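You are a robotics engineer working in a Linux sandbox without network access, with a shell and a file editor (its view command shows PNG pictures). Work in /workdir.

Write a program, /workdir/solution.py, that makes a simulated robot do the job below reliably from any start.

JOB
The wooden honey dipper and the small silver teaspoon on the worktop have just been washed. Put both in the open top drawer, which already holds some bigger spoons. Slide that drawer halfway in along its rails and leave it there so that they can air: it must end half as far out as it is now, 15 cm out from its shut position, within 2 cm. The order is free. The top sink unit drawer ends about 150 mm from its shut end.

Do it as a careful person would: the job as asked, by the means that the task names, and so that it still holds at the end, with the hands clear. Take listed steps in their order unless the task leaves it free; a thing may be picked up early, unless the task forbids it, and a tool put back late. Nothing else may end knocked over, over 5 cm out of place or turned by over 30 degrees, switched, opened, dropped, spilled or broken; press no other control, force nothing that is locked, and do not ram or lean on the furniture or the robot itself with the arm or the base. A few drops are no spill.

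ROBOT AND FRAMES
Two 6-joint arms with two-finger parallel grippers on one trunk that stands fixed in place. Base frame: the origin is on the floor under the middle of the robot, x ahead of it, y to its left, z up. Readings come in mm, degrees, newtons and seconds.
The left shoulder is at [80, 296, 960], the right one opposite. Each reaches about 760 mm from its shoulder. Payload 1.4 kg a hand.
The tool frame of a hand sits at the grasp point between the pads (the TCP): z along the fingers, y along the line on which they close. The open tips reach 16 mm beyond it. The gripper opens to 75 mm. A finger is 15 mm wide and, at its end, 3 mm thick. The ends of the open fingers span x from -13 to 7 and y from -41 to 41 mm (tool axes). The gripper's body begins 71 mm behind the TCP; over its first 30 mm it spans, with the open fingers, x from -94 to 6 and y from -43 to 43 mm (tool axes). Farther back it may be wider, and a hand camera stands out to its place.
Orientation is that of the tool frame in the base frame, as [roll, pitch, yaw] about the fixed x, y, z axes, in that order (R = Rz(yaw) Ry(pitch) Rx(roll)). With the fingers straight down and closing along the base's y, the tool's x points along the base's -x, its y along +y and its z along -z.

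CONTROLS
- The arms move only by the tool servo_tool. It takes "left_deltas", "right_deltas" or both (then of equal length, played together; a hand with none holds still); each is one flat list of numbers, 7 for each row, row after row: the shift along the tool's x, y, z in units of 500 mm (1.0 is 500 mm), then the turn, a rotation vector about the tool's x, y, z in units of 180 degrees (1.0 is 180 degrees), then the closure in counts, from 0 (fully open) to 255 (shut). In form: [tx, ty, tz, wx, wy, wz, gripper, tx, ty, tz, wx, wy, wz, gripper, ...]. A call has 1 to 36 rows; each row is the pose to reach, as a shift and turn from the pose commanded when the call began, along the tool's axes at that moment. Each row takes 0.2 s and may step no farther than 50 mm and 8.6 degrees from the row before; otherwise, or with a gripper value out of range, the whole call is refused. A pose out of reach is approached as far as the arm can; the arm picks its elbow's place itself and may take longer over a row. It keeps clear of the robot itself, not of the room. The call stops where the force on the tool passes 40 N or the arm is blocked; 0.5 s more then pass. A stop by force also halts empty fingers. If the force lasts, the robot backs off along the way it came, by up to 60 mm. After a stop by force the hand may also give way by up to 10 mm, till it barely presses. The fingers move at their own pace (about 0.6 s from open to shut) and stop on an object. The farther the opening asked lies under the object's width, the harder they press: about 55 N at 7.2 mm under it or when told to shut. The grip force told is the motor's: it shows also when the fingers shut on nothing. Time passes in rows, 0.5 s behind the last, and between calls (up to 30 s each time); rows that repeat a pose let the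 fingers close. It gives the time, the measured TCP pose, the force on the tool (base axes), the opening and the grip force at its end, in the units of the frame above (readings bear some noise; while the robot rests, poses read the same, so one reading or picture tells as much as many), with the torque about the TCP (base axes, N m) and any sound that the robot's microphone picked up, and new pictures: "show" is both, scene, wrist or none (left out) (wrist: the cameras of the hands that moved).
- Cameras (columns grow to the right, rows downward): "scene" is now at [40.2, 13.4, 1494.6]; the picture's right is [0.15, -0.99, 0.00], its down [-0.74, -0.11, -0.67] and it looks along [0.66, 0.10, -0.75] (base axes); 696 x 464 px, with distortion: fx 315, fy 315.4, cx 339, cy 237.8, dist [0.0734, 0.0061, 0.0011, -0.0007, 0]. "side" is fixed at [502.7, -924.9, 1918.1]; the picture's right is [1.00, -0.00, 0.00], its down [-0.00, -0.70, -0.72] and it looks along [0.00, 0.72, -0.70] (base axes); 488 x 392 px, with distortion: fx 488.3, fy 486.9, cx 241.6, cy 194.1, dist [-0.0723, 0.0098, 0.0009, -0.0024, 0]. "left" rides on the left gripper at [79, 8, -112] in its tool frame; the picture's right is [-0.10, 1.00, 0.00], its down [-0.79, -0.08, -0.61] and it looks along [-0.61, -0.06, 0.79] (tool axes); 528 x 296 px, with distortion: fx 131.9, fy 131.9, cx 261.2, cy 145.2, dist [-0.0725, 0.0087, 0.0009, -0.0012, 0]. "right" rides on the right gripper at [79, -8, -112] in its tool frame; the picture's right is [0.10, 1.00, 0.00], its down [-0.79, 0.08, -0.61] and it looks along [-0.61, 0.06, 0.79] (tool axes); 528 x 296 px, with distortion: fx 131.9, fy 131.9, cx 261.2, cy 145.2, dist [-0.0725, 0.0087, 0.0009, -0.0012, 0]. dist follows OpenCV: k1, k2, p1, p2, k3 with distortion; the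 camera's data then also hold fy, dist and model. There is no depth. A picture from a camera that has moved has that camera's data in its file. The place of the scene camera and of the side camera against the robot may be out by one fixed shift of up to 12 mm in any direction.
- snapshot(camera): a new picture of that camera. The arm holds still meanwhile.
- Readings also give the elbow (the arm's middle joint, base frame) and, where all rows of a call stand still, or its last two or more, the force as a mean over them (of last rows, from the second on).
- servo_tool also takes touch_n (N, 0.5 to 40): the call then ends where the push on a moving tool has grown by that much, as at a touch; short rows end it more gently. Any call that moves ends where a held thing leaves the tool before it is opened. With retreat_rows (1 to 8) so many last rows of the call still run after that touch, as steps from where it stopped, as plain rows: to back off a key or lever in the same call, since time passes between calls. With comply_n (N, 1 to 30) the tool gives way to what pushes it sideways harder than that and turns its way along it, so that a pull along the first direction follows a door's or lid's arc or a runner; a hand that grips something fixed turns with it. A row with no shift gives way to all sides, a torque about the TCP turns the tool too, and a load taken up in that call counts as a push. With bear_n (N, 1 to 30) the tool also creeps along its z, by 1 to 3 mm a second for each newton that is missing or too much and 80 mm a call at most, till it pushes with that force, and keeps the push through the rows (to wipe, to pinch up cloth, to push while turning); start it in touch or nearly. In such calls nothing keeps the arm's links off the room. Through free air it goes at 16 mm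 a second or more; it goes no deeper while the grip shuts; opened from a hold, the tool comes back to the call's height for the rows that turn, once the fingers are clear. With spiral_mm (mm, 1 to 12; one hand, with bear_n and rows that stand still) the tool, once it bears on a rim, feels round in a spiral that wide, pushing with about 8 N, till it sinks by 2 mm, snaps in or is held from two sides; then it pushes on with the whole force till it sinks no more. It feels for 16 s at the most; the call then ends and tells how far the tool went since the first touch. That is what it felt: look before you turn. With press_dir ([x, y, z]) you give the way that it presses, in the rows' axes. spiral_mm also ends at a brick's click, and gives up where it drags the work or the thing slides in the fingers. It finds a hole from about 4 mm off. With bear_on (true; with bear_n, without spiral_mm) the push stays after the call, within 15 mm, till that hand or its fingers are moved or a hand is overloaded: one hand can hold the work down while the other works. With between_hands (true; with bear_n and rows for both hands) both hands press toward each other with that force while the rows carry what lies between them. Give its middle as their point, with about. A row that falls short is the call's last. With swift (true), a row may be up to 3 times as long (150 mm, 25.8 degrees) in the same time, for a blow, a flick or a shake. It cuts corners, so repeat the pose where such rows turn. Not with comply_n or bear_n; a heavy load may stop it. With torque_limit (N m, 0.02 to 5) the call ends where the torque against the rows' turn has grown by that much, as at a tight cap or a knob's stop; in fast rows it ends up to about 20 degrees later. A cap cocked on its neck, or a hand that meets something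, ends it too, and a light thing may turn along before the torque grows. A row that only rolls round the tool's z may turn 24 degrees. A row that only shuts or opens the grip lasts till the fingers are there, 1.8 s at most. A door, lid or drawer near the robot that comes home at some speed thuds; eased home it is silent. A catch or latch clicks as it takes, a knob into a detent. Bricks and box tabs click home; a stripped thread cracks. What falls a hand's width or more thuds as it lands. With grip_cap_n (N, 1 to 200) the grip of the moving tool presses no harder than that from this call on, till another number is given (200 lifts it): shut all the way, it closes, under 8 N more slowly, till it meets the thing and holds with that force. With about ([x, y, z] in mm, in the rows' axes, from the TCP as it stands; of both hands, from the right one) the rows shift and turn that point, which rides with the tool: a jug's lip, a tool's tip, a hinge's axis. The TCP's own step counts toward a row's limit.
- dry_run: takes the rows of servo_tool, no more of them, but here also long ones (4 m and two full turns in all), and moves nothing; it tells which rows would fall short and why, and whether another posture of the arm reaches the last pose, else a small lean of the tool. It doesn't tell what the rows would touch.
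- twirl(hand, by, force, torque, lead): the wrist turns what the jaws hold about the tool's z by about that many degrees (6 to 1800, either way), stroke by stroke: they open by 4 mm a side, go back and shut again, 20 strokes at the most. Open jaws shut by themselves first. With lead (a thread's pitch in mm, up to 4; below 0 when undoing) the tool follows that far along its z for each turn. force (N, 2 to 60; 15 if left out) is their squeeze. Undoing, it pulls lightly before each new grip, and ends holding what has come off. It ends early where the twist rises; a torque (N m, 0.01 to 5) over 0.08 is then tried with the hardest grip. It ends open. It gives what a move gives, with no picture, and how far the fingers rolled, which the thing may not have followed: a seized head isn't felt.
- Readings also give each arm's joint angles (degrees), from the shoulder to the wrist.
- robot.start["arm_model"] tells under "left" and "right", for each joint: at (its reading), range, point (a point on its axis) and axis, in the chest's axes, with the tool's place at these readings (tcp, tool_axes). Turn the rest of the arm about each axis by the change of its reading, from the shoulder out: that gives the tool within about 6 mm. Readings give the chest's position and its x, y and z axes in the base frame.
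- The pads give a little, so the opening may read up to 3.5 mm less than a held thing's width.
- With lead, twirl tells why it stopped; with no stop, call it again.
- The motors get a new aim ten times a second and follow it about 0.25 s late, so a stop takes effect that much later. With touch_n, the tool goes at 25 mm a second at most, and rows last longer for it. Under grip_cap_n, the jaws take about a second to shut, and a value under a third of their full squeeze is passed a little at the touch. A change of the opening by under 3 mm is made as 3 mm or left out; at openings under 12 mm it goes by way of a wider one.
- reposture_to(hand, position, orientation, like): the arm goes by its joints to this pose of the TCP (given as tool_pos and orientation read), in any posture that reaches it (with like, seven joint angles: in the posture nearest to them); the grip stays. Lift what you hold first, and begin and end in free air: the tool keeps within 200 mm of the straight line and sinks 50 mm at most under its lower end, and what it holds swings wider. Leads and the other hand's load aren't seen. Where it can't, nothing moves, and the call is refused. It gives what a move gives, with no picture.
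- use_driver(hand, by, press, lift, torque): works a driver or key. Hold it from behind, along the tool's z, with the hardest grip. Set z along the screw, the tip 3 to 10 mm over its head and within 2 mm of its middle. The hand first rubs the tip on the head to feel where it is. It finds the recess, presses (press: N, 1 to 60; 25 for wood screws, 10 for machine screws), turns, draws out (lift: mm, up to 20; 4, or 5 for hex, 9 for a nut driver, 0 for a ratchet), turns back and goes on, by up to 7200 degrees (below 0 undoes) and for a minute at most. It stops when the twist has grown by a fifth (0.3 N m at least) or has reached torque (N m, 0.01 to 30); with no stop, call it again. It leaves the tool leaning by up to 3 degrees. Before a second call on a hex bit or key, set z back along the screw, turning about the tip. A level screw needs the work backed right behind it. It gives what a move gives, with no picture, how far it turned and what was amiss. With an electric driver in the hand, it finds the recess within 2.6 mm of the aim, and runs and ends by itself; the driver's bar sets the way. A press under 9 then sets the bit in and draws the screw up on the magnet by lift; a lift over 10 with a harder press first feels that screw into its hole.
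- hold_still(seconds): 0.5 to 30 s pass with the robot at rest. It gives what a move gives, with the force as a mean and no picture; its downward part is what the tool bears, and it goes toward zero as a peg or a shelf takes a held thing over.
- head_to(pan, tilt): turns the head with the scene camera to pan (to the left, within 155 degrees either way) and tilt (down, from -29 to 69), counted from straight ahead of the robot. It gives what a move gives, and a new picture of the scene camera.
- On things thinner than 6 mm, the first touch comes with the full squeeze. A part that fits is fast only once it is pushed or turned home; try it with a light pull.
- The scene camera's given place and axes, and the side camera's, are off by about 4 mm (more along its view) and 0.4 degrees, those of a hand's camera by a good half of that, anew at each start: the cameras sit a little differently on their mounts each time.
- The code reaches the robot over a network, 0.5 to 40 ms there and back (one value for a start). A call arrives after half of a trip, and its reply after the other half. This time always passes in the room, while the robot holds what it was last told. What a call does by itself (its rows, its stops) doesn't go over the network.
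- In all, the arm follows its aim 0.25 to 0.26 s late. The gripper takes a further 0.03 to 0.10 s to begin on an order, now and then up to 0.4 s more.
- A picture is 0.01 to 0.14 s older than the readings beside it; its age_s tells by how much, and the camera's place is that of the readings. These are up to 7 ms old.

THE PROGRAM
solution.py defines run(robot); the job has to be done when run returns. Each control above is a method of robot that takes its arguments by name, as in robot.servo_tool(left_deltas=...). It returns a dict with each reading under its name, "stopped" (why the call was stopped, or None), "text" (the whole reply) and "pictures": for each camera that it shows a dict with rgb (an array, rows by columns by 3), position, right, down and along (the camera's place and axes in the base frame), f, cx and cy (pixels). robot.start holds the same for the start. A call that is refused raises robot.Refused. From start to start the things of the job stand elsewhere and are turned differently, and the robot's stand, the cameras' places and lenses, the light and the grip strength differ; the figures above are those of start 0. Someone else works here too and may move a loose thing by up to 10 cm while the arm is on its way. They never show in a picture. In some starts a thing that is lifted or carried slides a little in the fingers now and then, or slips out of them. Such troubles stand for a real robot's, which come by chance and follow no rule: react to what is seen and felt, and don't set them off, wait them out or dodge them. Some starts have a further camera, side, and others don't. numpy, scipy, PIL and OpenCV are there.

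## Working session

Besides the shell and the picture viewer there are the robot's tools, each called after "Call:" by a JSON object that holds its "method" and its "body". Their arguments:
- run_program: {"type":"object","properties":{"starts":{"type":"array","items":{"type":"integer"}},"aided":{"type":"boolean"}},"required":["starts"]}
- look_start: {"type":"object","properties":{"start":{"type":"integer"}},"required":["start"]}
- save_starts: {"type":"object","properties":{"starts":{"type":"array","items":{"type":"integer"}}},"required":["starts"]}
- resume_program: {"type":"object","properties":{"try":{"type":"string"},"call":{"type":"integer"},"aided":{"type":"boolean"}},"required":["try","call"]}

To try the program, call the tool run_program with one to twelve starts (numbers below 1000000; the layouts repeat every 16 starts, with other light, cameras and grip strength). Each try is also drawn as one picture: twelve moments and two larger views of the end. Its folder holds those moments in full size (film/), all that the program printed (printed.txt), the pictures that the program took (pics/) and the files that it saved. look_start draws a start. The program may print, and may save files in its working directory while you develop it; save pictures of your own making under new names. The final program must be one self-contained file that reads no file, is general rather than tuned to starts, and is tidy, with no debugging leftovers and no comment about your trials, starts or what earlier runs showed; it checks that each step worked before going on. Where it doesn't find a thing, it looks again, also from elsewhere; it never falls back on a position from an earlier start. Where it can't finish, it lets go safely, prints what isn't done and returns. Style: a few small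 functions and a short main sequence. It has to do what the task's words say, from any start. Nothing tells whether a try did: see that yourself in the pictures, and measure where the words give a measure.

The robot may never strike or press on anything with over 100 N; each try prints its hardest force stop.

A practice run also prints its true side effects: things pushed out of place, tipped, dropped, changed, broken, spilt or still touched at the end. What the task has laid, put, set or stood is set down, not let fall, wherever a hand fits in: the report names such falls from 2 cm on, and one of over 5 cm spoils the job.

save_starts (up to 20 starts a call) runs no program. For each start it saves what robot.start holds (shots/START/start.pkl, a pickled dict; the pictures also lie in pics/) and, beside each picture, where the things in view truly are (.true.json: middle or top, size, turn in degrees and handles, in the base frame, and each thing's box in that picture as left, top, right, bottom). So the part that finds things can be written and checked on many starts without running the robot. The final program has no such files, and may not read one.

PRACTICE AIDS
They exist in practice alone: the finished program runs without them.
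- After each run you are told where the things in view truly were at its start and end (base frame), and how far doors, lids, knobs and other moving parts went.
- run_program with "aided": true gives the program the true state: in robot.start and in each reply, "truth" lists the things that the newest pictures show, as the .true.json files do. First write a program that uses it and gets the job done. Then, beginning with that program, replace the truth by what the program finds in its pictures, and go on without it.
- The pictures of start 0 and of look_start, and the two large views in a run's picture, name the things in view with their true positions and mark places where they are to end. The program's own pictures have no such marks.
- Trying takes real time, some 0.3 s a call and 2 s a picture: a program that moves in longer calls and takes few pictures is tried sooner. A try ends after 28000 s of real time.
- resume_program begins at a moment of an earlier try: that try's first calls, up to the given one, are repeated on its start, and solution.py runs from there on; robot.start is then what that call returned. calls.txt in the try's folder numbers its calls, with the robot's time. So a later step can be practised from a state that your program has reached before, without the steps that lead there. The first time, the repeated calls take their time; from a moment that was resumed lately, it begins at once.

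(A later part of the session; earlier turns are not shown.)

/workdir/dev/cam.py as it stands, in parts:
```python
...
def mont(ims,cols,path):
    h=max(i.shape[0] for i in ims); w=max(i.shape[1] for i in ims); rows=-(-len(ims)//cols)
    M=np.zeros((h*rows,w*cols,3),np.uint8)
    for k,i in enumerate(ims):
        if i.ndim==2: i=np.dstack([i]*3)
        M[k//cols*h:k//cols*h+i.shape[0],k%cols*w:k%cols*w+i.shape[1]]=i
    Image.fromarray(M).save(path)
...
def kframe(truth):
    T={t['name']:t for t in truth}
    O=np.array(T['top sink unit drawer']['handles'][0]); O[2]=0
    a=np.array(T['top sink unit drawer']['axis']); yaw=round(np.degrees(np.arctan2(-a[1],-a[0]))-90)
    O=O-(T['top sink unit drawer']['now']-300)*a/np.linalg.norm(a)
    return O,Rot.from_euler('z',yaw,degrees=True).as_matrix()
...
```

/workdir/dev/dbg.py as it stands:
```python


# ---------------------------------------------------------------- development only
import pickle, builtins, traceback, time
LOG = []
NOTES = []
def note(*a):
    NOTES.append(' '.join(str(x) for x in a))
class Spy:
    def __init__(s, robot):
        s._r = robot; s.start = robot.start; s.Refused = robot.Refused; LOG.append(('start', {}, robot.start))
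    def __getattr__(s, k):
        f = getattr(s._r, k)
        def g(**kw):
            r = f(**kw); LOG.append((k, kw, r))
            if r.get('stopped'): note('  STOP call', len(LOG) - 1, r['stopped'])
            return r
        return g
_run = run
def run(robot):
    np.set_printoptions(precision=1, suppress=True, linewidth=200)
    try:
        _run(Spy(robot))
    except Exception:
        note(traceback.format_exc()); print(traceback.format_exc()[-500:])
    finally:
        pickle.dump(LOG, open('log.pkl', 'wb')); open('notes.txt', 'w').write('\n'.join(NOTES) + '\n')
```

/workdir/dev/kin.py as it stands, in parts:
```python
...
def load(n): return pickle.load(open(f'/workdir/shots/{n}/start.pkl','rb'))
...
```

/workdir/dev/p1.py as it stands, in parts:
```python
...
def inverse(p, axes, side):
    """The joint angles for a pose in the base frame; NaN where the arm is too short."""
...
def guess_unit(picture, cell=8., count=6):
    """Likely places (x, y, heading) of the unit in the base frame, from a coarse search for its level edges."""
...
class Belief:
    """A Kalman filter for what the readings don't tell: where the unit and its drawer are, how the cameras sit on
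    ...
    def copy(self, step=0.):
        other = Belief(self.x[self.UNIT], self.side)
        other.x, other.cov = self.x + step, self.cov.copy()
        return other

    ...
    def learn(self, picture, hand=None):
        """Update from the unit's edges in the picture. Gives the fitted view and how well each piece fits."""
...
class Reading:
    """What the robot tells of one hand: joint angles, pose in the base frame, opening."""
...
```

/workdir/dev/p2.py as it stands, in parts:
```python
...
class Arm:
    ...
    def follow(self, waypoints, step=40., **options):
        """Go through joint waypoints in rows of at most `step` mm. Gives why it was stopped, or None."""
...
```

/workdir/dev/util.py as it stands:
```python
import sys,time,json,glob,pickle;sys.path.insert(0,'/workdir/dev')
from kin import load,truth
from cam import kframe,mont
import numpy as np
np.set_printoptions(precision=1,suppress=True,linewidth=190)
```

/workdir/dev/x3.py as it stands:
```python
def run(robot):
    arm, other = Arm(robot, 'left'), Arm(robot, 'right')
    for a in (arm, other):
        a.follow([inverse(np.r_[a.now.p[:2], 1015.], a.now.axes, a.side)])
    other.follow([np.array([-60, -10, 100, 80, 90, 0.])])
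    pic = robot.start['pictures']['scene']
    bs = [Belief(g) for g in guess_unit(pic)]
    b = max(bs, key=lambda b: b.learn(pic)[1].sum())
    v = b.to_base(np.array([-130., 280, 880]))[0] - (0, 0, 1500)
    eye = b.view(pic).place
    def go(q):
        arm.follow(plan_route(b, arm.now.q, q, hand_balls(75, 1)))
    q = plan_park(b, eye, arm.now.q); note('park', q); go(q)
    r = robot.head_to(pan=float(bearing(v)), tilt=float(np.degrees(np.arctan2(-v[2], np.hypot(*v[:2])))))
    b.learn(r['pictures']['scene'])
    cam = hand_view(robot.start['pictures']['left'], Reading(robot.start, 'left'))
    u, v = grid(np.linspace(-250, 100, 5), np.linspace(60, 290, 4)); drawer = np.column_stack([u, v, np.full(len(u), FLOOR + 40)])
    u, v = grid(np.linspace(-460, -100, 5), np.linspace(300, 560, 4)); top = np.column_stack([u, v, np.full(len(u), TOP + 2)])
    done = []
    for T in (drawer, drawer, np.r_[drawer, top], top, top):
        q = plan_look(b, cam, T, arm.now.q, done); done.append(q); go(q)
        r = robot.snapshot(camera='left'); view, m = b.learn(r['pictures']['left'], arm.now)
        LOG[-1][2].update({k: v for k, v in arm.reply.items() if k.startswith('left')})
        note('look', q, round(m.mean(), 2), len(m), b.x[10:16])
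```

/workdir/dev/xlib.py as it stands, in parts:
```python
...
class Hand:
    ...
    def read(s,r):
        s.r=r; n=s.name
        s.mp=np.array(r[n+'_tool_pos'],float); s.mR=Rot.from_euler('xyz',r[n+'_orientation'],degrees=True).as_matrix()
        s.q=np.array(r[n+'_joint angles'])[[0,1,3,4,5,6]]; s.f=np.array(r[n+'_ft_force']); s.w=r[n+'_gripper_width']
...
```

View /workdir/start0/pics/000_scene.png

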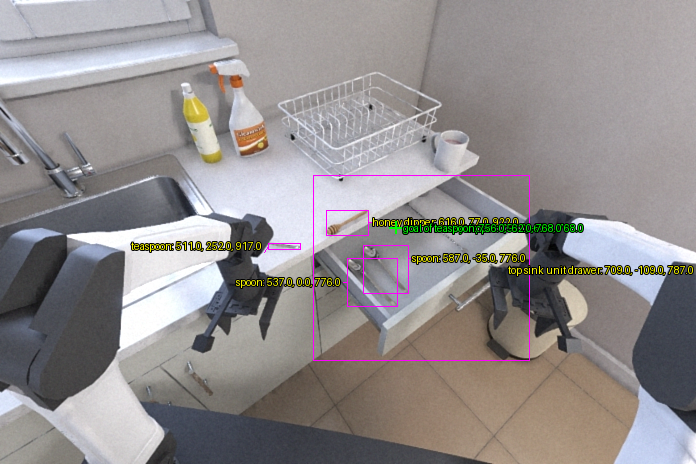

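```bash
cd /workdir; python3 - <<'E'
import re
s=open('dev/x3.py').read()
s=s.replace("""        a.follow([inverse(np.r_[a.now.p[:2], 1015.], a.now.axes, a.side)])
""","""        q = inverse(np.r_[a.now.p[:2], 1015.], a.now.axes, a.side); q[3] = min(q[3], 80)
        a.follow([inverse(np.r_[a.now.p[:2], 940.], a.now.axes, a.side), q])
""")
open('dev/x3.py','w').write(s)
E
cat dev/p1.py dev/p2.py dev/x3.py dev/dbg.py > solution.py; cat runs/004_start1/calls.txt | head -5; ls runs/004_start1
```

```text
1 1.8 s servo_tool
2 3.3 s servo_tool
3 5.8 s servo_tool
4 9.2 s servo_tool
5 10.4 s head_to
calls.txt
film
film.png
log.pkl
pics
printed.txt
solution.py
```

Call:
{"method": "run_program", "body": {"starts": [0,3,8,11], "aided": true}}

```text
start 0: the program ran to its end; ended at 39 s after 15 calls; force stops 0; side effects: none; picture: runs/005_start0/film.png
truly, at the start (base frame, mm): honey dipper middle [616.0, 77.0, 922.0], turned 139.0 degrees; top sink unit drawer inside top [756.0, -62.0, 768.0], turned -45.0 degrees; teaspoon middle [511.0, 252.0, 917.0], turned 95.0 degrees; top sink unit drawer middle [709.0, -109.0, 787.0], slid to 300.0 (shut 0.0, open 475.0); spoon middle [537.0, 0.0, 776.0], turned 48.0 degrees; spoon middle [587.0, -35.0, 776.0], turned 43.0 degrees
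truly, at the end (base frame, mm): honey dipper middle [616.0, 77.0, 922.0], turned 139.0 degrees; top sink unit drawer inside top [756.0, -62.0, 768.0], turned -45.0 degrees; teaspoon middle [511.0, 252.0, 917.0], turned 95.0 degrees; top sink unit drawer middle [709.0, -109.0, 787.0], slid to 300.0 (shut 0.0, open 475.0); washing-up liquid middle [839.0, 542.0, 1019.0], turned -45.0 degrees; spray bottle middle [896.0, 430.0, 1045.0], turned -45.0 degrees; spray bottle trigger middle [870.0, 455.0, 1135.0], turned to -0.0 degrees (shut 0.0, open 20.0); spoon middle [537.0, 0.0, 776.0], turned 48.0 degrees; cap of the washing-up liquid middle [839.0, 542.0, 1126.0], turned -45.0 degrees; spoon middle [587.0, -35.0, 776.0], turned 43.0 degrees
truly, parts that move: top sink unit drawer slides from 0 (shut) to 475 (open) mm: 300 at the start, 300 to 300 on the way, 300 at the end; spray bottle trigger turns from 0 (shut) to 20 (open) degrees: -0 at the start, -0 to -0 on the way, -0 at the end

start 3: the program ran to its end; ended at 35 s after 15 calls; force stops 0; side effects: none; picture: runs/005_start3/film.png
truly, at the start (base frame, mm): honey dipper middle [576.0, 225.0, 922.0], turned -20.0 degrees; top sink unit drawer inside top [686.0, 9.0, 768.0], turned -45.0 degrees; teaspoon middle [460.0, 305.0, 917.0], turned 28.0 degrees; top sink unit drawer middle [639.0, -38.0, 787.0], slid to 300.0 (shut 0.0, open 475.0); spoon middle [467.0, 71.0, 776.0], turned 48.0 degrees; spoon middle [516.0, 35.0, 776.0], turned 43.0 degrees; bar spoon middle [721.0, -99.0, 771.0], turned 44.0 degrees
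truly, at the end (base frame, mm): honey dipper middle [576.0, 225.0, 922.0], turned -20.0 degrees; top sink unit drawer inside top [686.0, 9.0, 768.0], turned -45.0 degrees; teaspoon middle [460.0, 305.0, 917.0], turned 28.0 degrees; top sink unit drawer middle [639.0, -38.0, 787.0], slid to 300.0 (shut 0.0, open 475.0); spray bottle trigger middle [785.0, 598.0, 1135.0], turned to -0.0 degrees (shut 0.0, open 20.0); spray bottle middle [811.0, 572.0, 1045.0], turned -45.0 degrees; washing-up liquid middle [754.0, 686.0, 1019.0], turned -45.0 degrees; cap of the washing-up liquid middle [754.0, 686.0, 1126.0], turned -45.0 degrees; spoon middle [467.0, 71.0, 776.0], turned 48.0 degrees
truly, parts that move: top sink unit drawer slides from 0 (shut) to 475 (open) mm: 300 at the start, 300 to 300 on the way, 300 at the end; spray bottle trigger turns from 0 (shut) to 20 (open) degrees: -0 at the start, -0 to -0 on the way, -0 at the end

start 8: the program ran to its end; ended at 40 s after 15 calls; force stops 0; side effects: none; picture: runs/005_start8/film.png
truly, at the start (base frame, mm): honey dipper middle [194.0, 552.0, 922.0], turned -154.0 degrees; top sink unit drawer inside top [479.0, 491.0, 768.0], turned 0.0 degrees; teaspoon middle [94.0, 687.0, 917.0], turned 162.0 degrees; top sink unit drawer middle [479.0, 425.0, 787.0], slid to 300.0 (shut 0.0, open 475.0); spoon middle [340.0, 390.0, 776.0], turned 88.0 degrees; spoon middle [280.0, 380.0, 776.0], turned 93.0 degrees; bar spoon middle [580.0, 440.0, 771.0], turned 89.0 degrees; used mug middle [620.0, 568.0, 957.0], turned 90.0 degrees; measuring cup middle [670.0, 620.0, 793.0], turned 95.0 degrees
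truly, at the end (base frame, mm): honey dipper middle [194.0, 552.0, 922.0], turned -154.0 degrees; top sink unit drawer inside top [479.0, 491.0, 768.0], turned 0.0 degrees; teaspoon middle [94.0, 687.0, 917.0], turned 162.0 degrees; top sink unit drawer middle [479.0, 425.0, 787.0], slid to 300.0 (shut 0.0, open 475.0); spoon middle [280.0, 380.0, 776.0], turned 93.0 degrees; spray bottle middle [170.0, 978.0, 1045.0], turned 0.0 degrees; spoon middle [340.0, 390.0, 776.0], turned 88.0 degrees; spray bottle trigger middle [133.0, 978.0, 1135.0], turned to -0.0 degrees (shut 0.0, open 20.0); washing-up liquid middle [50.0, 1018.0, 1019.0], turned 0.0 degrees; cap of the washing-up liquid middle [50.0, 1018.0, 1126.0], turned 0.0 degrees
truly, parts that move: top sink unit drawer slides from 0 (shut) to 475 (open) mm: 300 at the start, 300 to 300 on the way, 300 at the end; tap spout turns from 0 (shut) to 60 (open) degrees: 0 at the start, 0 to 0 on the way, 0 at the end; spray bottle trigger turns from 0 (shut) to 20 (open) degrees: -0 at the start, -0 to -0 on the way, -0 at the end

start 11: the program ran to its end; ended at 38 s after 15 calls; force stops 0; side effects: none; picture: runs/005_start11/film.png
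truly, at the start (base frame, mm): honey dipper middle [241.0, 533.0, 922.0], turned 62.0 degrees; top sink unit drawer inside top [479.0, 491.0, 768.0], turned 0.0 degrees; teaspoon middle [126.0, 632.0, 917.0], turned 106.0 degrees; top sink unit drawer middle [479.0, 425.0, 787.0], slid to 300.0 (shut 0.0, open 475.0); spoon middle [280.0, 380.0, 776.0], turned 93.0 degrees; spoon middle [340.0, 390.0, 776.0], turned 88.0 degrees; spray bottle middle [195.0, 978.0, 1045.0], turned 0.0 degrees
truly, at the end (base frame, mm): honey dipper middle [241.0, 533.0, 922.0], turned 62.0 degrees; top sink unit drawer inside top [479.0, 491.0, 768.0], turned 0.0 degrees; teaspoon middle [126.0, 632.0, 917.0], turned 106.0 degrees; top sink unit drawer middle [479.0, 425.0, 787.0], slid to 300.0 (shut 0.0, open 475.0); spoon middle [280.0, 380.0, 776.0], turned 93.0 degrees; spoon middle [340.0, 390.0, 776.0], turned 88.0 degrees
truly, parts that move: top sink unit drawer slides from 0 (shut) to 475 (open) mm: 300 at the start, 300 to 300 on the way, 300 at the end; spray bottle trigger turns from 0 (shut) to 20 (open) degrees: -0 at the start, -0 to -0 on the way, -0 at the end; tap spout turns from 0 (shut) to 60 (open) degrees: 0 at the start, 0 to 0 on the way, 0 at the end
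```

```bash
cd /workdir; for n in 0 3 8 11; do echo == $n; cat runs/005_start$n/notes.txt; done; cat > dev/lg.py <<'E'
from util import *
def log(run): return pickle.load(open(f'/workdir/runs/{run}/log.pkl','rb'))
def pics(L):
    for i,(m,kw,r) in enumerate(L):
        for k,p in (r.get('pictures') or {}).items(): yield i,k,p,r
E
python3 - <<'E'
import sys;sys.path.insert(0,'/workdir/dev')
from lg import *
import cv2
ims=[]
for n in (0,3,8,11):
    L=log(f'005_start{n}')
    for i,k,p,r in pics(L):
        if i>0: ims.append(cv2.resize(p['rgb'],(528,296)) if k=='scene' else p['rgb'])
mont(ims[:12],3,'/workdir/view/a.png');mont(ims[12:],3,'/workdir/view/b.png')
E
```

```text
== 0
park [-20. -10.  97.  80.  90.   0.]
look [  37.1   20.6   91.3   35.9   84.4 -102.5] 0.65 83 [-0.4  0.8  0.6  2.1  0.1 -1.1]
look [ 29.6  28.   73.1  50.2  82.2 103.6] 0.56 94 [-0.5  0.6  0.4  3.   0.4 -1.3]
look [17.6 16.2 76.4 46.5 93.6  8.5] 0.65 79 [-0.5  0.8 -0.   3.2 -0.1 -1.2]
look [  24.6   35.4   63.6   58.7  117.9 -108.8] 0.71 50 [-0.3  0.9  0.1  2.9 -0.4 -0.6]
look [-19.5  50.1  41.1  80.1  52.6  60.2] 0.63 26 [-0.6  0.4  0.5  3.4 -0.6 -0.8]
== 3
park [-30. -10.  97.  80.  90.   0.]
look [ 33.8  36.6  55.7  58.4  81.3 -88.9] 0.59 105 [-1.2  0.4  0.2  2.9  1.5  0.5]
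look [15.8 33.6 65.1 56.4 67.3 78.5] 0.78 90 [-0.1  0.4  0.1  3.8  3.3  1.4]
look [ 38.   32.1  67.2  63.4 119.6  47.8] 0.64 105 [ 0.1  0.3 -0.2  4.1  3.6  1.6]
look [-33.6  33.1  72.5  67.6  43.7  46.4] 0.74 24 [ 0.2  0.5 -0.4  4.1  3.5  1.7]
look [-27.7  17.   67.1  77.7  52.1 -77.8] 0.72 35 [ 0.2  0.4 -0.4  4.   3.4  1.7]
== 8
park [-140.   30.   49.   80.   90.    0.]
look [ -2.6  11.1  95.6  60.2  88.3 -98.3] 0.68 96 [-0.2 -0.7 -0.1 -0.8 -0.5  1. ]
look [-23.3  10.8  99.1  69.7  82.7  75.6] 0.6 127 [ 0.2 -0.6 -0.1 -1.1 -0.2  1.2]
look [-30.5  -5.1 101.7  78.3 111.2  16.3] 0.66 80 [ 0.8 -0.7  0.1 -1.3 -0.2  1.9]
look [-89.3  -6.2 106.7  64.5  59.8   0.7] 0.47 43 [ 0.6 -0.9  0.2 -1.3 -0.2  1.7]
look [ -85.1  -15.2  114.    61.2   72.6 -104.5] 0.71 30 [ 0.6 -0.6 -0.  -1.2 -0.2  1.7]
== 11
park [-140.   30.   49.   80.   90.    0.]
look [  4.   30.3  69.3  75.3 106.5 -62.7] 0.77 95 [ 0.7 -0.6 -0.1 -0.7  1.2 -0.6]
look [-24.4  10.3  99.7  69.5  81.   77.1] 0.69 124 [ 0.5 -0.5 -0.2 -0.8  1.3 -0.9]
look [-36.3  -2.6 103.4  73.7 108.1   9.1] 0.74 77 [ 0.3 -0.4 -0.3 -0.8  1.2 -1.1]
look [ -21.5   -7.8  108.4   75.4  120.8 -106.1] 0.83 57 [ 0.4 -0.4 -0.3 -0.8  1.1 -1. ]
look [ -90.8  -13.1  111.1   80.5   66.4 -101.2] 0.69 33 [ 0.5 -0.1 -0.5 -0.9  1.1 -0.9]
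```

View /workdir/view/a.png

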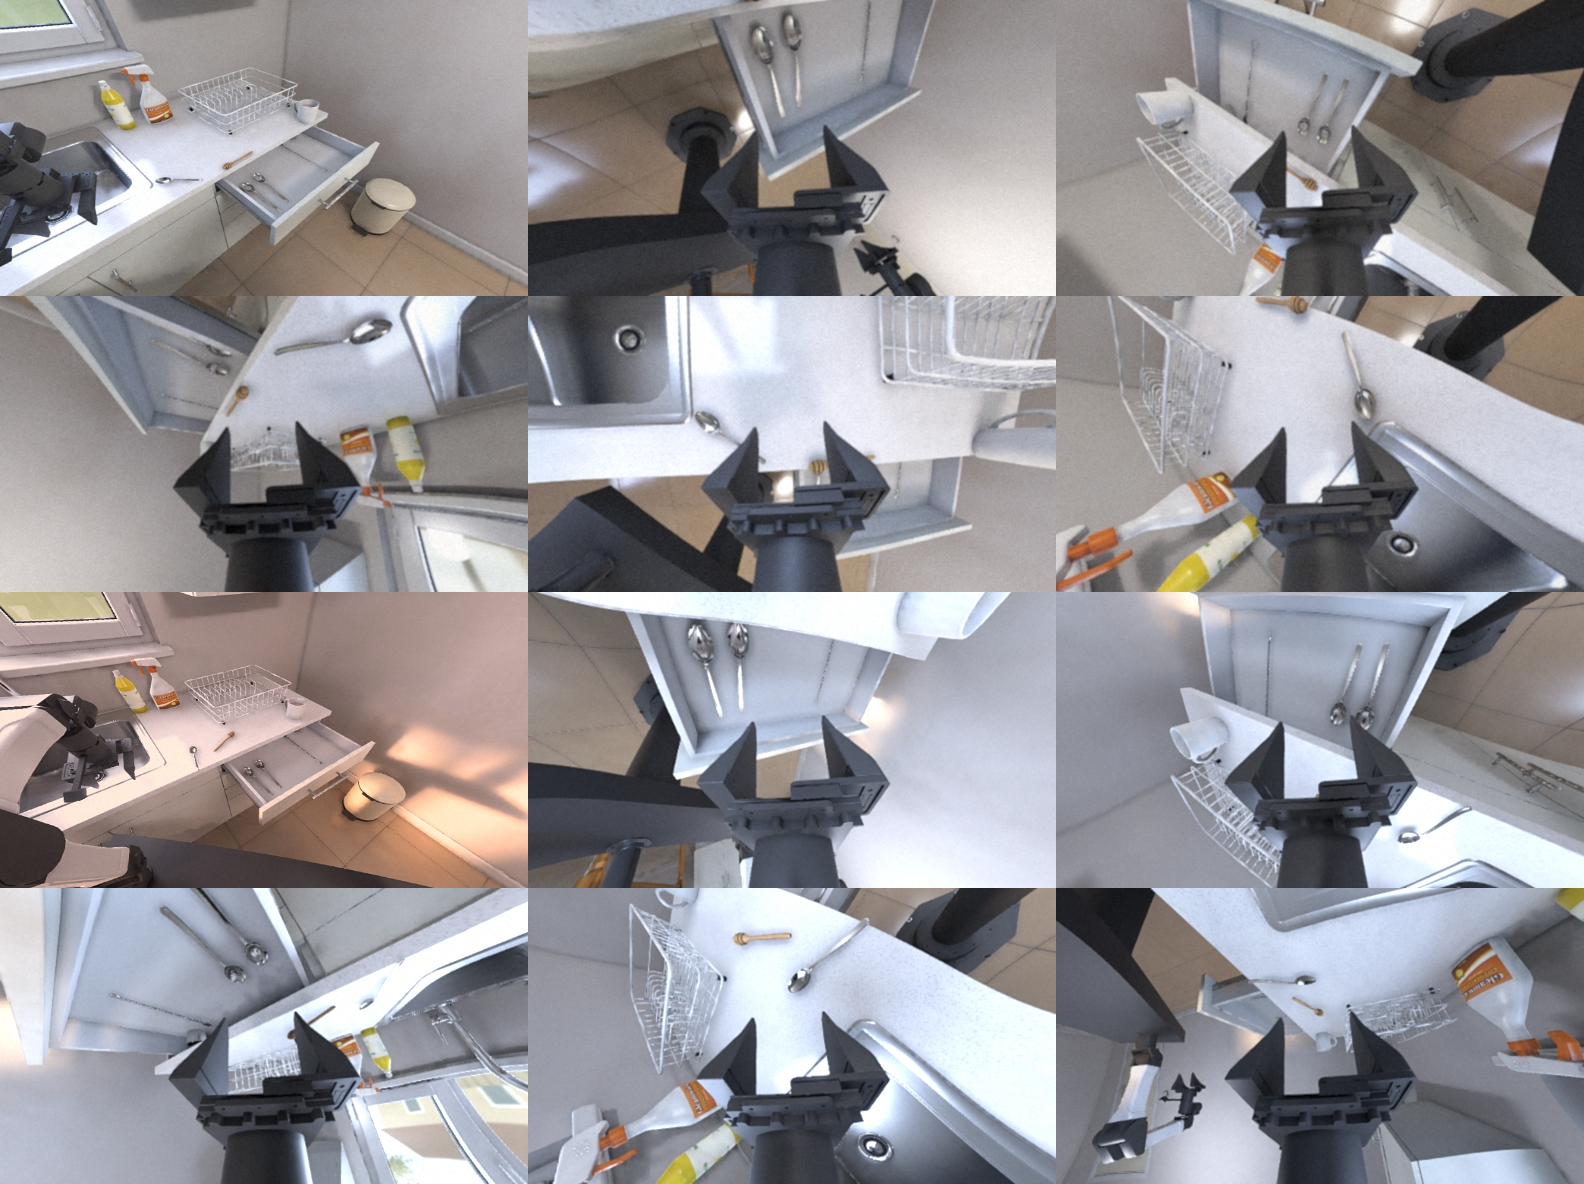

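Call:
{"method": "run_program", "body": {"starts": [1,2,4,5,6,7,9,10,12,13,14,15], "aided": true}}

```text
start 1: the program ran to its end; ended at 36 s after 15 calls; force stops 0; side effects: none; picture: runs/006_start1/film.png
truly, at the start (base frame, mm): honey dipper middle [641.0, 187.0, 922.0], turned 115.0 degrees; top sink unit drawer inside top [756.0, -62.0, 768.0], turned -45.0 degrees; teaspoon middle [598.0, 334.0, 917.0], turned 139.0 degrees; top sink unit drawer middle [709.0, -109.0, 787.0], slid to 300.0 (shut 0.0, open 475.0); spoon middle [537.0, 0.0, 776.0], turned 48.0 degrees; spoon middle [587.0, -35.0, 776.0], turned 43.0 degrees
truly, at the end (base frame, mm): honey dipper middle [641.0, 187.0, 922.0], turned 115.0 degrees; top sink unit drawer inside top [756.0, -62.0, 768.0], turned -45.0 degrees; teaspoon middle [598.0, 334.0, 917.0], turned 139.0 degrees; top sink unit drawer middle [709.0, -109.0, 787.0], slid to 300.0 (shut 0.0, open 475.0); spray bottle trigger middle [868.0, 515.0, 1135.0], turned to -0.0 degrees (shut 0.0, open 20.0); spray bottle middle [894.0, 489.0, 1045.0], turned -45.0 degrees; washing-up liquid middle [837.0, 602.0, 1019.0], turned -45.0 degrees; cap of the washing-up liquid middle [837.0, 602.0, 1126.0], turned -45.0 degrees; spoon middle [537.0, 0.0, 776.0], turned 48.0 degrees; tap spout middle [566.0, 778.0, 1182.0], turned to 0.0 degrees (shut 0.0, open 60.0)
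truly, parts that move: top sink unit drawer slides from 0 (shut) to 475 (open) mm: 300 at the start, 300 to 300 on the way, 300 at the end; spray bottle trigger turns from 0 (shut) to 20 (open) degrees: -0 at the start, -0 to -0 on the way, -0 at the end; tap spout turns from 0 (shut) to 60 (open) degrees: 0 at the start, 0 to 0 on the way, 0 at the end

start 2: the program ran to its end; ended at 36 s after 15 calls; force stops 0; side effects: none; picture: runs/006_start2/film.png
truly, at the start (base frame, mm): honey dipper middle [662.0, 105.0, 922.0], turned 123.0 degrees; top sink unit drawer inside top [756.0, -62.0, 768.0], turned -45.0 degrees; teaspoon middle [626.0, 262.0, 917.0], turned -23.0 degrees; top sink unit drawer middle [709.0, -109.0, 787.0], slid to 300.0 (shut 0.0, open 475.0); spoon middle [537.0, 0.0, 776.0], turned 48.0 degrees; spoon middle [587.0, -35.0, 776.0], turned 43.0 degrees
truly, at the end (base frame, mm): honey dipper middle [662.0, 105.0, 922.0], turned 123.0 degrees; top sink unit drawer inside top [756.0, -62.0, 768.0], turned -45.0 degrees; teaspoon middle [626.0, 262.0, 917.0], turned -23.0 degrees; top sink unit drawer middle [709.0, -109.0, 787.0], slid to 300.0 (shut 0.0, open 475.0); spray bottle trigger middle [868.0, 516.0, 1135.0], turned to -0.0 degrees (shut 0.0, open 20.0); spray bottle middle [893.0, 490.0, 1045.0], turned -45.0 degrees; washing-up liquid middle [837.0, 603.0, 1019.0], turned -45.0 degrees; cap of the washing-up liquid middle [837.0, 603.0, 1126.0], turned -45.0 degrees; spoon middle [537.0, 0.0, 776.0], turned 48.0 degrees
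truly, parts that move: top sink unit drawer slides from 0 (shut) to 475 (open) mm: 300 at the start, 300 to 300 on the way, 300 at the end; spray bottle trigger turns from 0 (shut) to 20 (open) degrees: -0 at the start, -0 to -0 on the way, -0 at the end

start 4: the program ran to its end; ended at 36 s after 15 calls; force stops 0; side effects: none; picture: runs/006_start4/film.png
truly, at the start (base frame, mm): honey dipper middle [590.0, 159.0, 922.0], turned 79.0 degrees; top sink unit drawer inside top [686.0, 9.0, 768.0], turned -45.0 degrees; teaspoon middle [530.0, 330.0, 917.0], turned 85.0 degrees; top sink unit drawer middle [639.0, -38.0, 787.0], slid to 300.0 (shut 0.0, open 475.0); spoon middle [467.0, 71.0, 776.0], turned 48.0 degrees; spoon middle [516.0, 35.0, 776.0], turned 43.0 degrees; bar spoon middle [721.0, -99.0, 771.0], turned 44.0 degrees
truly, at the end (base frame, mm): honey dipper middle [569.0, 212.0, 921.0], turned 90.0 degrees; top sink unit drawer inside top [686.0, 9.0, 768.0], turned -45.0 degrees; teaspoon middle [530.0, 330.0, 917.0], turned 85.0 degrees; top sink unit drawer middle [639.0, -38.0, 787.0], slid to 300.0 (shut 0.0, open 475.0); spoon middle [467.0, 71.0, 776.0], turned 48.0 degrees; spoon middle [516.0, 35.0, 776.0], turned 43.0 degrees
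truly, parts that move: top sink unit drawer slides from 0 (shut) to 475 (open) mm: 300 at the start, 300 to 300 on the way, 300 at the end

start 5: the program ran to its end; ended at 35 s after 15 calls; force stops 0; side effects: none; picture: runs/006_start5/film.png
truly, at the start (base frame, mm): honey dipper middle [576.0, 185.0, 922.0], turned -155.0 degrees; top sink unit drawer inside top [756.0, -62.0, 768.0], turned -45.0 degrees; teaspoon middle [677.0, 319.0, 917.0], turned -174.0 degrees; top sink unit drawer middle [709.0, -109.0, 787.0], slid to 300.0 (shut 0.0, open 475.0); spoon middle [537.0, 0.0, 776.0], turned 48.0 degrees; spoon middle [587.0, -35.0, 776.0], turned 43.0 degrees
truly, at the end (base frame, mm): honey dipper middle [576.0, 185.0, 922.0], turned -155.0 degrees; top sink unit drawer inside top [756.0, -62.0, 768.0], turned -45.0 degrees; teaspoon middle [677.0, 319.0, 917.0], turned -174.0 degrees; top sink unit drawer middle [709.0, -109.0, 787.0], slid to 300.0 (shut 0.0, open 475.0); washing-up liquid middle [900.0, 540.0, 1019.0], turned -45.0 degrees; spoon middle [537.0, 0.0, 776.0], turned 48.0 degrees; cap of the washing-up liquid middle [900.0, 540.0, 1126.0], turned -45.0 degrees; spray bottle trigger middle [931.0, 452.0, 1135.0], turned to -0.0 degrees (shut 0.0, open 20.0); tap spout middle [566.0, 778.0, 1182.0], turned to 0.0 degrees (shut 0.0, open 60.0)
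truly, parts that move: top sink unit drawer slides from 0 (shut) to 475 (open) mm: 300 at the start, 300 to 300 on the way, 300 at the end; spray bottle trigger turns from 0 (shut) to 20 (open) degrees: -0 at the start, -0 to -0 on the way, -0 at the end; tap spout turns from 0 (shut) to 60 (open) degrees: 0 at the start, 0 to 0 on the way, 0 at the end

start 6: the program ran to its end; ended at 36 s after 15 calls; force stops 0; side effects: none; picture: runs/006_start6/film.png
truly, at the start (base frame, mm): honey dipper middle [618.0, 130.0, 922.0], turned 20.0 degrees; top sink unit drawer inside top [756.0, -62.0, 768.0], turned -45.0 degrees; teaspoon middle [576.0, 325.0, 917.0], turned -94.0 degrees; top sink unit drawer middle [709.0, -109.0, 787.0], slid to 300.0 (shut 0.0, open 475.0); spoon middle [537.0, 0.0, 776.0], turned 48.0 degrees; spoon middle [587.0, -35.0, 776.0], turned 43.0 degrees
truly, at the end (base frame, mm): honey dipper middle [618.0, 130.0, 922.0], turned 20.0 degrees; top sink unit drawer inside top [756.0, -62.0, 768.0], turned -45.0 degrees; teaspoon middle [576.0, 325.0, 917.0], turned -94.0 degrees; top sink unit drawer middle [709.0, -109.0, 787.0], slid to 300.0 (shut 0.0, open 475.0); spray bottle trigger middle [873.0, 510.0, 1135.0], turned to -0.0 degrees (shut 0.0, open 20.0); spray bottle middle [899.0, 484.0, 1045.0], turned -45.0 degrees; washing-up liquid middle [842.0, 598.0, 1019.0], turned -45.0 degrees; cap of the washing-up liquid middle [842.0, 598.0, 1126.0], turned -45.0 degrees; spoon middle [537.0, 0.0, 776.0], turned 48.0 degrees; tap spout middle [566.0, 778.0, 1182.0], turned to 0.0 degrees (shut 0.0, open 60.0)
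truly, parts that move: top sink unit drawer slides from 0 (shut) to 475 (open) mm: 300 at the start, 300 to 300 on the way, 300 at the end; spray bottle trigger turns from 0 (shut) to 20 (open) degrees: -0 at the start, -0 to -0 on the way, -0 at the end; tap spout turns from 0 (shut) to 60 (open) degrees: 0 at the start, 0 to 0 on the way, 0 at the end

start 7: the program ran to its end; ended at 38 s after 15 calls; force stops 0; side effects: none; picture: runs/006_start7/film.png
truly, at the start (base frame, mm): honey dipper middle [701.0, 132.0, 922.0], turned -142.0 degrees; top sink unit drawer inside top [756.0, -62.0, 768.0], turned -45.0 degrees; teaspoon middle [559.0, 237.0, 917.0], turned -32.0 degrees; top sink unit drawer middle [709.0, -109.0, 787.0], slid to 300.0 (shut 0.0, open 475.0); spoon middle [537.0, 0.0, 776.0], turned 48.0 degrees; spoon middle [587.0, -35.0, 776.0], turned 43.0 degrees
truly, at the end (base frame, mm): honey dipper middle [701.0, 132.0, 922.0], turned -142.0 degrees; top sink unit drawer inside top [756.0, -62.0, 768.0], turned -45.0 degrees; teaspoon middle [559.0, 237.0, 917.0], turned -32.0 degrees; top sink unit drawer middle [709.0, -109.0, 787.0], slid to 300.0 (shut 0.0, open 475.0); spoon middle [537.0, 0.0, 776.0], turned 48.0 degrees; spray bottle trigger middle [925.0, 458.0, 1135.0], turned to -0.0 degrees (shut 0.0, open 20.0); cap of the washing-up liquid middle [895.0, 544.0, 1126.0], turned -45.0 degrees; washing-up liquid middle [895.0, 544.0, 1019.0], turned -45.0 degrees; spray bottle middle [951.0, 432.0, 1045.0], turned -45.0 degrees
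truly, parts that move: top sink unit drawer slides from 0 (shut) to 475 (open) mm: 300 at the start, 300 to 300 on the way, 300 at the end; spray bottle trigger turns from 0 (shut) to 20 (open) degrees: -0 at the start, -0 to -0 on the way, -0 at the end

start 9: the program ran to its end; ended at 35 s after 15 calls; force stops 0; side effects: none; picture: runs/006_start9/film.png
truly, at the start (base frame, mm): honey dipper middle [703.0, 204.0, 922.0], turned -139.0 degrees; top sink unit drawer inside top [756.0, -62.0, 768.0], turned -45.0 degrees; teaspoon middle [501.0, 243.0, 917.0], turned 139.0 degrees; top sink unit drawer middle [709.0, -109.0, 787.0], slid to 300.0 (shut 0.0, open 475.0); spoon middle [537.0, 0.0, 776.0], turned 48.0 degrees; spoon middle [587.0, -35.0, 776.0], turned 43.0 degrees
truly, at the end (base frame, mm): honey dipper middle [703.0, 204.0, 922.0], turned -139.0 degrees; top sink unit drawer inside top [756.0, -62.0, 768.0], turned -45.0 degrees; teaspoon middle [501.0, 243.0, 917.0], turned 139.0 degrees; top sink unit drawer middle [709.0, -109.0, 787.0], slid to 300.0 (shut 0.0, open 475.0); washing-up liquid middle [902.0, 538.0, 1019.0], turned -45.0 degrees; cap of the washing-up liquid middle [902.0, 538.0, 1126.0], turned -45.0 degrees; spoon middle [537.0, 0.0, 776.0], turned 48.0 degrees; spray bottle trigger middle [932.0, 451.0, 1135.0], turned to -0.0 degrees (shut 0.0, open 20.0); tap spout middle [566.0, 778.0, 1182.0], turned to 0.0 degrees (shut 0.0, open 60.0)
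truly, parts that move: top sink unit drawer slides from 0 (shut) to 475 (open) mm: 300 at the start, 300 to 300 on the way, 300 at the end; spray bottle trigger turns from 0 (shut) to 20 (open) degrees: -0 at the start, -0 to -0 on the way, -0 at the end; tap spout turns from 0 (shut) to 60 (open) degrees: 0 at the start, 0 to 0 on the way, 0 at the end

start 10: the program ran to its end; ended at 35 s after 15 calls; force stops 0; side effects: none; picture: runs/006_start10/film.png
truly, at the start (base frame, mm): honey dipper middle [633.0, 243.0, 922.0], turned -144.0 degrees; top sink unit drawer inside top [686.0, 9.0, 768.0], turned -45.0 degrees; teaspoon middle [539.0, 273.0, 917.0], turned 40.0 degrees; top sink unit drawer middle [639.0, -38.0, 787.0], slid to 300.0 (shut 0.0, open 475.0); spoon middle [467.0, 71.0, 776.0], turned 48.0 degrees; spoon middle [516.0, 35.0, 776.0], turned 43.0 degrees; bar spoon middle [721.0, -99.0, 771.0], turned 44.0 degrees
truly, at the end (base frame, mm): honey dipper middle [633.0, 243.0, 922.0], turned -144.0 degrees; top sink unit drawer inside top [686.0, 9.0, 768.0], turned -45.0 degrees; teaspoon middle [539.0, 273.0, 917.0], turned 40.0 degrees; top sink unit drawer middle [639.0, -38.0, 787.0], slid to 300.0 (shut 0.0, open 475.0); spoon middle [467.0, 71.0, 776.0], turned 48.0 degrees; washing-up liquid middle [768.0, 612.0, 1019.0], turned -45.0 degrees; spoon middle [516.0, 35.0, 776.0], turned 43.0 degrees; spray bottle middle [824.0, 500.0, 1045.0], turned -45.0 degrees; spray bottle trigger middle [798.0, 525.0, 1135.0], turned to -0.0 degrees (shut 0.0, open 20.0); cap of the washing-up liquid middle [768.0, 612.0, 1126.0], turned -45.0 degrees
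truly, parts that move: top sink unit drawer slides from 0 (shut) to 475 (open) mm: 300 at the start, 300 to 300 on the way, 300 at the end; spray bottle trigger turns from 0 (shut) to 20 (open) degrees: -0 at the start, -0 to -0 on the way, -0 at the end

start 12: the program ran to its end; ended at 35 s after 15 calls; force stops 0; side effects: none; picture: runs/006_start12/film.png
truly, at the start (base frame, mm): honey dipper middle [545.0, 250.0, 922.0], turned -147.0 degrees; top sink unit drawer inside top [686.0, 9.0, 768.0], turned -45.0 degrees; teaspoon middle [607.0, 342.0, 917.0], turned 143.0 degrees; top sink unit drawer middle [639.0, -38.0, 787.0], slid to 300.0 (shut 0.0, open 475.0); spoon middle [467.0, 71.0, 776.0], turned 48.0 degrees; spoon middle [516.0, 35.0, 776.0], turned 43.0 degrees; bar spoon middle [721.0, -99.0, 771.0], turned 44.0 degrees
truly, at the end (base frame, mm): honey dipper middle [545.0, 250.0, 922.0], turned -147.0 degrees; top sink unit drawer inside top [686.0, 9.0, 768.0], turned -45.0 degrees; teaspoon middle [607.0, 342.0, 917.0], turned 143.0 degrees; top sink unit drawer middle [639.0, -38.0, 787.0], slid to 300.0 (shut 0.0, open 475.0); spoon middle [467.0, 71.0, 776.0], turned 48.0 degrees; washing-up liquid middle [764.0, 608.0, 1019.0], turned -45.0 degrees; spray bottle middle [820.0, 495.0, 1045.0], turned -45.0 degrees; spray bottle trigger middle [794.0, 521.0, 1135.0], turned to -0.0 degrees (shut 0.0, open 20.0); spoon middle [516.0, 35.0, 776.0], turned 43.0 degrees; cap of the washing-up liquid middle [764.0, 608.0, 1126.0], turned -45.0 degrees
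truly, parts that move: top sink unit drawer slides from 0 (shut) to 475 (open) mm: 300 at the start, 300 to 300 on the way, 300 at the end; spray bottle trigger turns from 0 (shut) to 20 (open) degrees: -0 at the start, -0 to -0 on the way, -0 at the end

start 13: the program ran to its end; ended at 39 s after 15 calls; force stops 0; side effects: none; picture: runs/006_start13/film.png
truly, at the start (base frame, mm): honey dipper middle [350.0, 562.0, 922.0], turned -122.0 degrees; top sink unit drawer inside top [479.0, 491.0, 768.0], turned 0.0 degrees; teaspoon middle [69.0, 593.0, 917.0], turned 64.0 degrees; top sink unit drawer middle [479.0, 425.0, 787.0], slid to 300.0 (shut 0.0, open 475.0); spoon middle [280.0, 380.0, 776.0], turned 93.0 degrees; spoon middle [340.0, 390.0, 776.0], turned 88.0 degrees
truly, at the end (base frame, mm): honey dipper middle [350.0, 562.0, 922.0], turned -122.0 degrees; top sink unit drawer inside top [479.0, 491.0, 768.0], turned 0.0 degrees; teaspoon middle [69.0, 593.0, 917.0], turned 64.0 degrees; top sink unit drawer middle [479.0, 425.0, 787.0], slid to 300.0 (shut 0.0, open 475.0); spray bottle trigger middle [227.0, 978.0, 1135.0], turned to -0.0 degrees (shut 0.0, open 20.0); spray bottle middle [264.0, 978.0, 1045.0], turned 0.0 degrees; cap of the washing-up liquid middle [143.0, 1018.0, 1126.0], turned 0.0 degrees; washing-up liquid middle [143.0, 1018.0, 1019.0], turned 0.0 degrees; spoon middle [280.0, 380.0, 776.0], turned 93.0 degrees; spoon middle [340.0, 390.0, 776.0], turned 88.0 degrees
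truly, parts that move: top sink unit drawer slides from 0 (shut) to 475 (open) mm: 300 at the start, 300 to 300 on the way, 300 at the end; tap spout turns from 0 (shut) to 60 (open) degrees: 0 at the start, 0 to 0 on the way, 0 at the end; spray bottle trigger turns from 0 (shut) to 20 (open) degrees: -0 at the start, -0 to -0 on the way, -0 at the end

start 14: the program ran to its end; ended at 35 s after 15 calls; force stops 0; side effects: none; picture: runs/006_start14/film.png
truly, at the start (base frame, mm): honey dipper middle [554.0, 230.0, 922.0], turned -17.0 degrees; top sink unit drawer inside top [686.0, 9.0, 768.0], turned -45.0 degrees; teaspoon middle [558.0, 414.0, 917.0], turned 136.0 degrees; top sink unit drawer middle [639.0, -38.0, 787.0], slid to 300.0 (shut 0.0, open 475.0); spoon middle [467.0, 71.0, 776.0], turned 48.0 degrees; spoon middle [516.0, 35.0, 776.0], turned 43.0 degrees; bar spoon middle [721.0, -99.0, 771.0], turned 44.0 degrees
truly, at the end (base frame, mm): honey dipper middle [554.0, 230.0, 922.0], turned -17.0 degrees; top sink unit drawer inside top [686.0, 9.0, 768.0], turned -45.0 degrees; teaspoon middle [558.0, 414.0, 917.0], turned 136.0 degrees; top sink unit drawer middle [639.0, -38.0, 787.0], slid to 300.0 (shut 0.0, open 475.0); spray bottle trigger middle [788.0, 595.0, 1135.0], turned to -0.0 degrees (shut 0.0, open 20.0); spray bottle middle [814.0, 570.0, 1045.0], turned -45.0 degrees; cap of the washing-up liquid middle [757.0, 683.0, 1126.0], turned -45.0 degrees; washing-up liquid middle [757.0, 683.0, 1019.0], turned -45.0 degrees; spoon middle [467.0, 71.0, 776.0], turned 48.0 degrees; tap spout middle [495.0, 849.0, 1182.0], turned to 0.0 degrees (shut 0.0, open 60.0)
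truly, parts that move: top sink unit drawer slides from 0 (shut) to 475 (open) mm: 300 at the start, 300 to 300 on the way, 300 at the end; spray bottle trigger turns from 0 (shut) to 20 (open) degrees: -0 at the start, -0 to -0 on the way, -0 at the end; tap spout turns from 0 (shut) to 60 (open) degrees: 0 at the start, 0 to 0 on the way, 0 at the end

start 15: the program ran to its end; ended at 35 s after 15 calls; force stops 0; side effects: none; picture: runs/006_start15/film.png
truly, at the start (base frame, mm): honey dipper middle [548.0, 226.0, 922.0], turned -97.0 degrees; top sink unit drawer inside top [686.0, 9.0, 768.0], turned -45.0 degrees; teaspoon middle [604.0, 379.0, 917.0], turned 88.0 degrees; top sink unit drawer middle [639.0, -38.0, 787.0], slid to 300.0 (shut 0.0, open 475.0); spoon middle [467.0, 71.0, 776.0], turned 48.0 degrees; spoon middle [516.0, 35.0, 776.0], turned 43.0 degrees; bar spoon middle [721.0, -99.0, 771.0], turned 44.0 degrees
truly, at the end (base frame, mm): honey dipper middle [548.0, 226.0, 922.0], turned -97.0 degrees; top sink unit drawer inside top [686.0, 9.0, 768.0], turned -45.0 degrees; teaspoon middle [604.0, 379.0, 917.0], turned 88.0 degrees; top sink unit drawer middle [639.0, -38.0, 787.0], slid to 300.0 (shut 0.0, open 475.0); spoon middle [467.0, 71.0, 776.0], turned 48.0 degrees; spoon middle [516.0, 35.0, 776.0], turned 43.0 degrees; spray bottle middle [829.0, 554.0, 1045.0], turned -45.0 degrees; washing-up liquid middle [772.0, 668.0, 1019.0], turned -45.0 degrees; spray bottle trigger middle [803.0, 580.0, 1135.0], turned to -0.0 degrees (shut 0.0, open 20.0)
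truly, parts that move: top sink unit drawer slides from 0 (shut) to 475 (open) mm: 300 at the start, 300 to 300 on the way, 300 at the end; spray bottle trigger turns from 0 (shut) to 20 (open) degrees: -0 at the start, -0 to -0 on the way, -0 at the end
```

```bash
cd /workdir; cat > dev/S.py <<'E'
import sys,types
sys.path.insert(0,'/workdir/dev')
import glob
S=types.ModuleType('S'); sys.modules['S']=S
src=''.join(open(f).read() for f in sorted(glob.glob('/workdir/dev/p[0-9].py')))
open('/tmp/S_src.py','w').write(src)
exec(compile(src,'/tmp/S_src.py','exec'),S.__dict__)
E
mv dev/S.py dev/mods.py
cat > dev/cache.py <<'E'
from lg import *
from mods import S
import os
def things_true(tr,O,K,prev):
    out=dict(prev)
    for t in tr or []:
        if t['name'] in('honey dipper','teaspoon'):
            p=K.T@(np.array(t['middle'])-O); out[t['name']]=(p,t['turned'] if 'turned' in t else t['turn_deg'] if 'turn_deg' in t else t['yaw'])
    return out
def build(run):
    L=log(run); st=L[0][2]; O,K=kframe(st['truth']); hd=np.degrees(np.arctan2(K[1,0],K[0,0]))
    pic=st['pictures']['scene']; bs=[S.Belief(g) for g in S.guess_unit(pic)]; b=max(bs,key=lambda b:b.learn(pic)[1].sum())
    T=things_true(st['truth'],O,K,{}); out=[]; last=st
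    for i,(m,kw,r) in enumerate(L):
        if 'left_joint angles' in r: last=r
        if i==0: continue
        for k,p in (r.get('pictures') or {}).items():
            if k not in('scene','left'): continue
            T=things_true(r.get('truth'),O,K,T)
            hand=S.Reading(last,'left') if k=='left' else None
            v,mt=b.learn(p,hand)
            out.append(dict(run=run,i=i,cam=k,view=(v.picture,v.blind,v.place,v.axes,v.slid),true={n:(a,y-hd) for n,(a,y) in T.items()},x=b.x.copy(),hand=None if hand is None else hand.__dict__,match=mt.mean()))
    return out
if __name__=='__main__':
    os.makedirs('/workdir/dev/cache',exist_ok=True)
    for run in sys.argv[1:]:
        run=os.path.basename(run); pickle.dump(build(run),open(f'/workdir/dev/cache/{run}.pkl','wb'))
E
python3 -c "
import sys;sys.path.insert(0,'dev')
from lg import *
L=log('005_start0'); print([t for t in L[0][2]['truth'] if t['name']=='teaspoon'])"
```

```text
[{'name': 'teaspoon', 'centre': [511.0, 252.0, 917.0], 'size': [140.0, 29.0, 14.0], 'yaw': 95.0, 'tilt': 0, 'foot_top_z': [910.0, 924.0], 'handles': [[512.0, 232.0, 917.0]]}]
```

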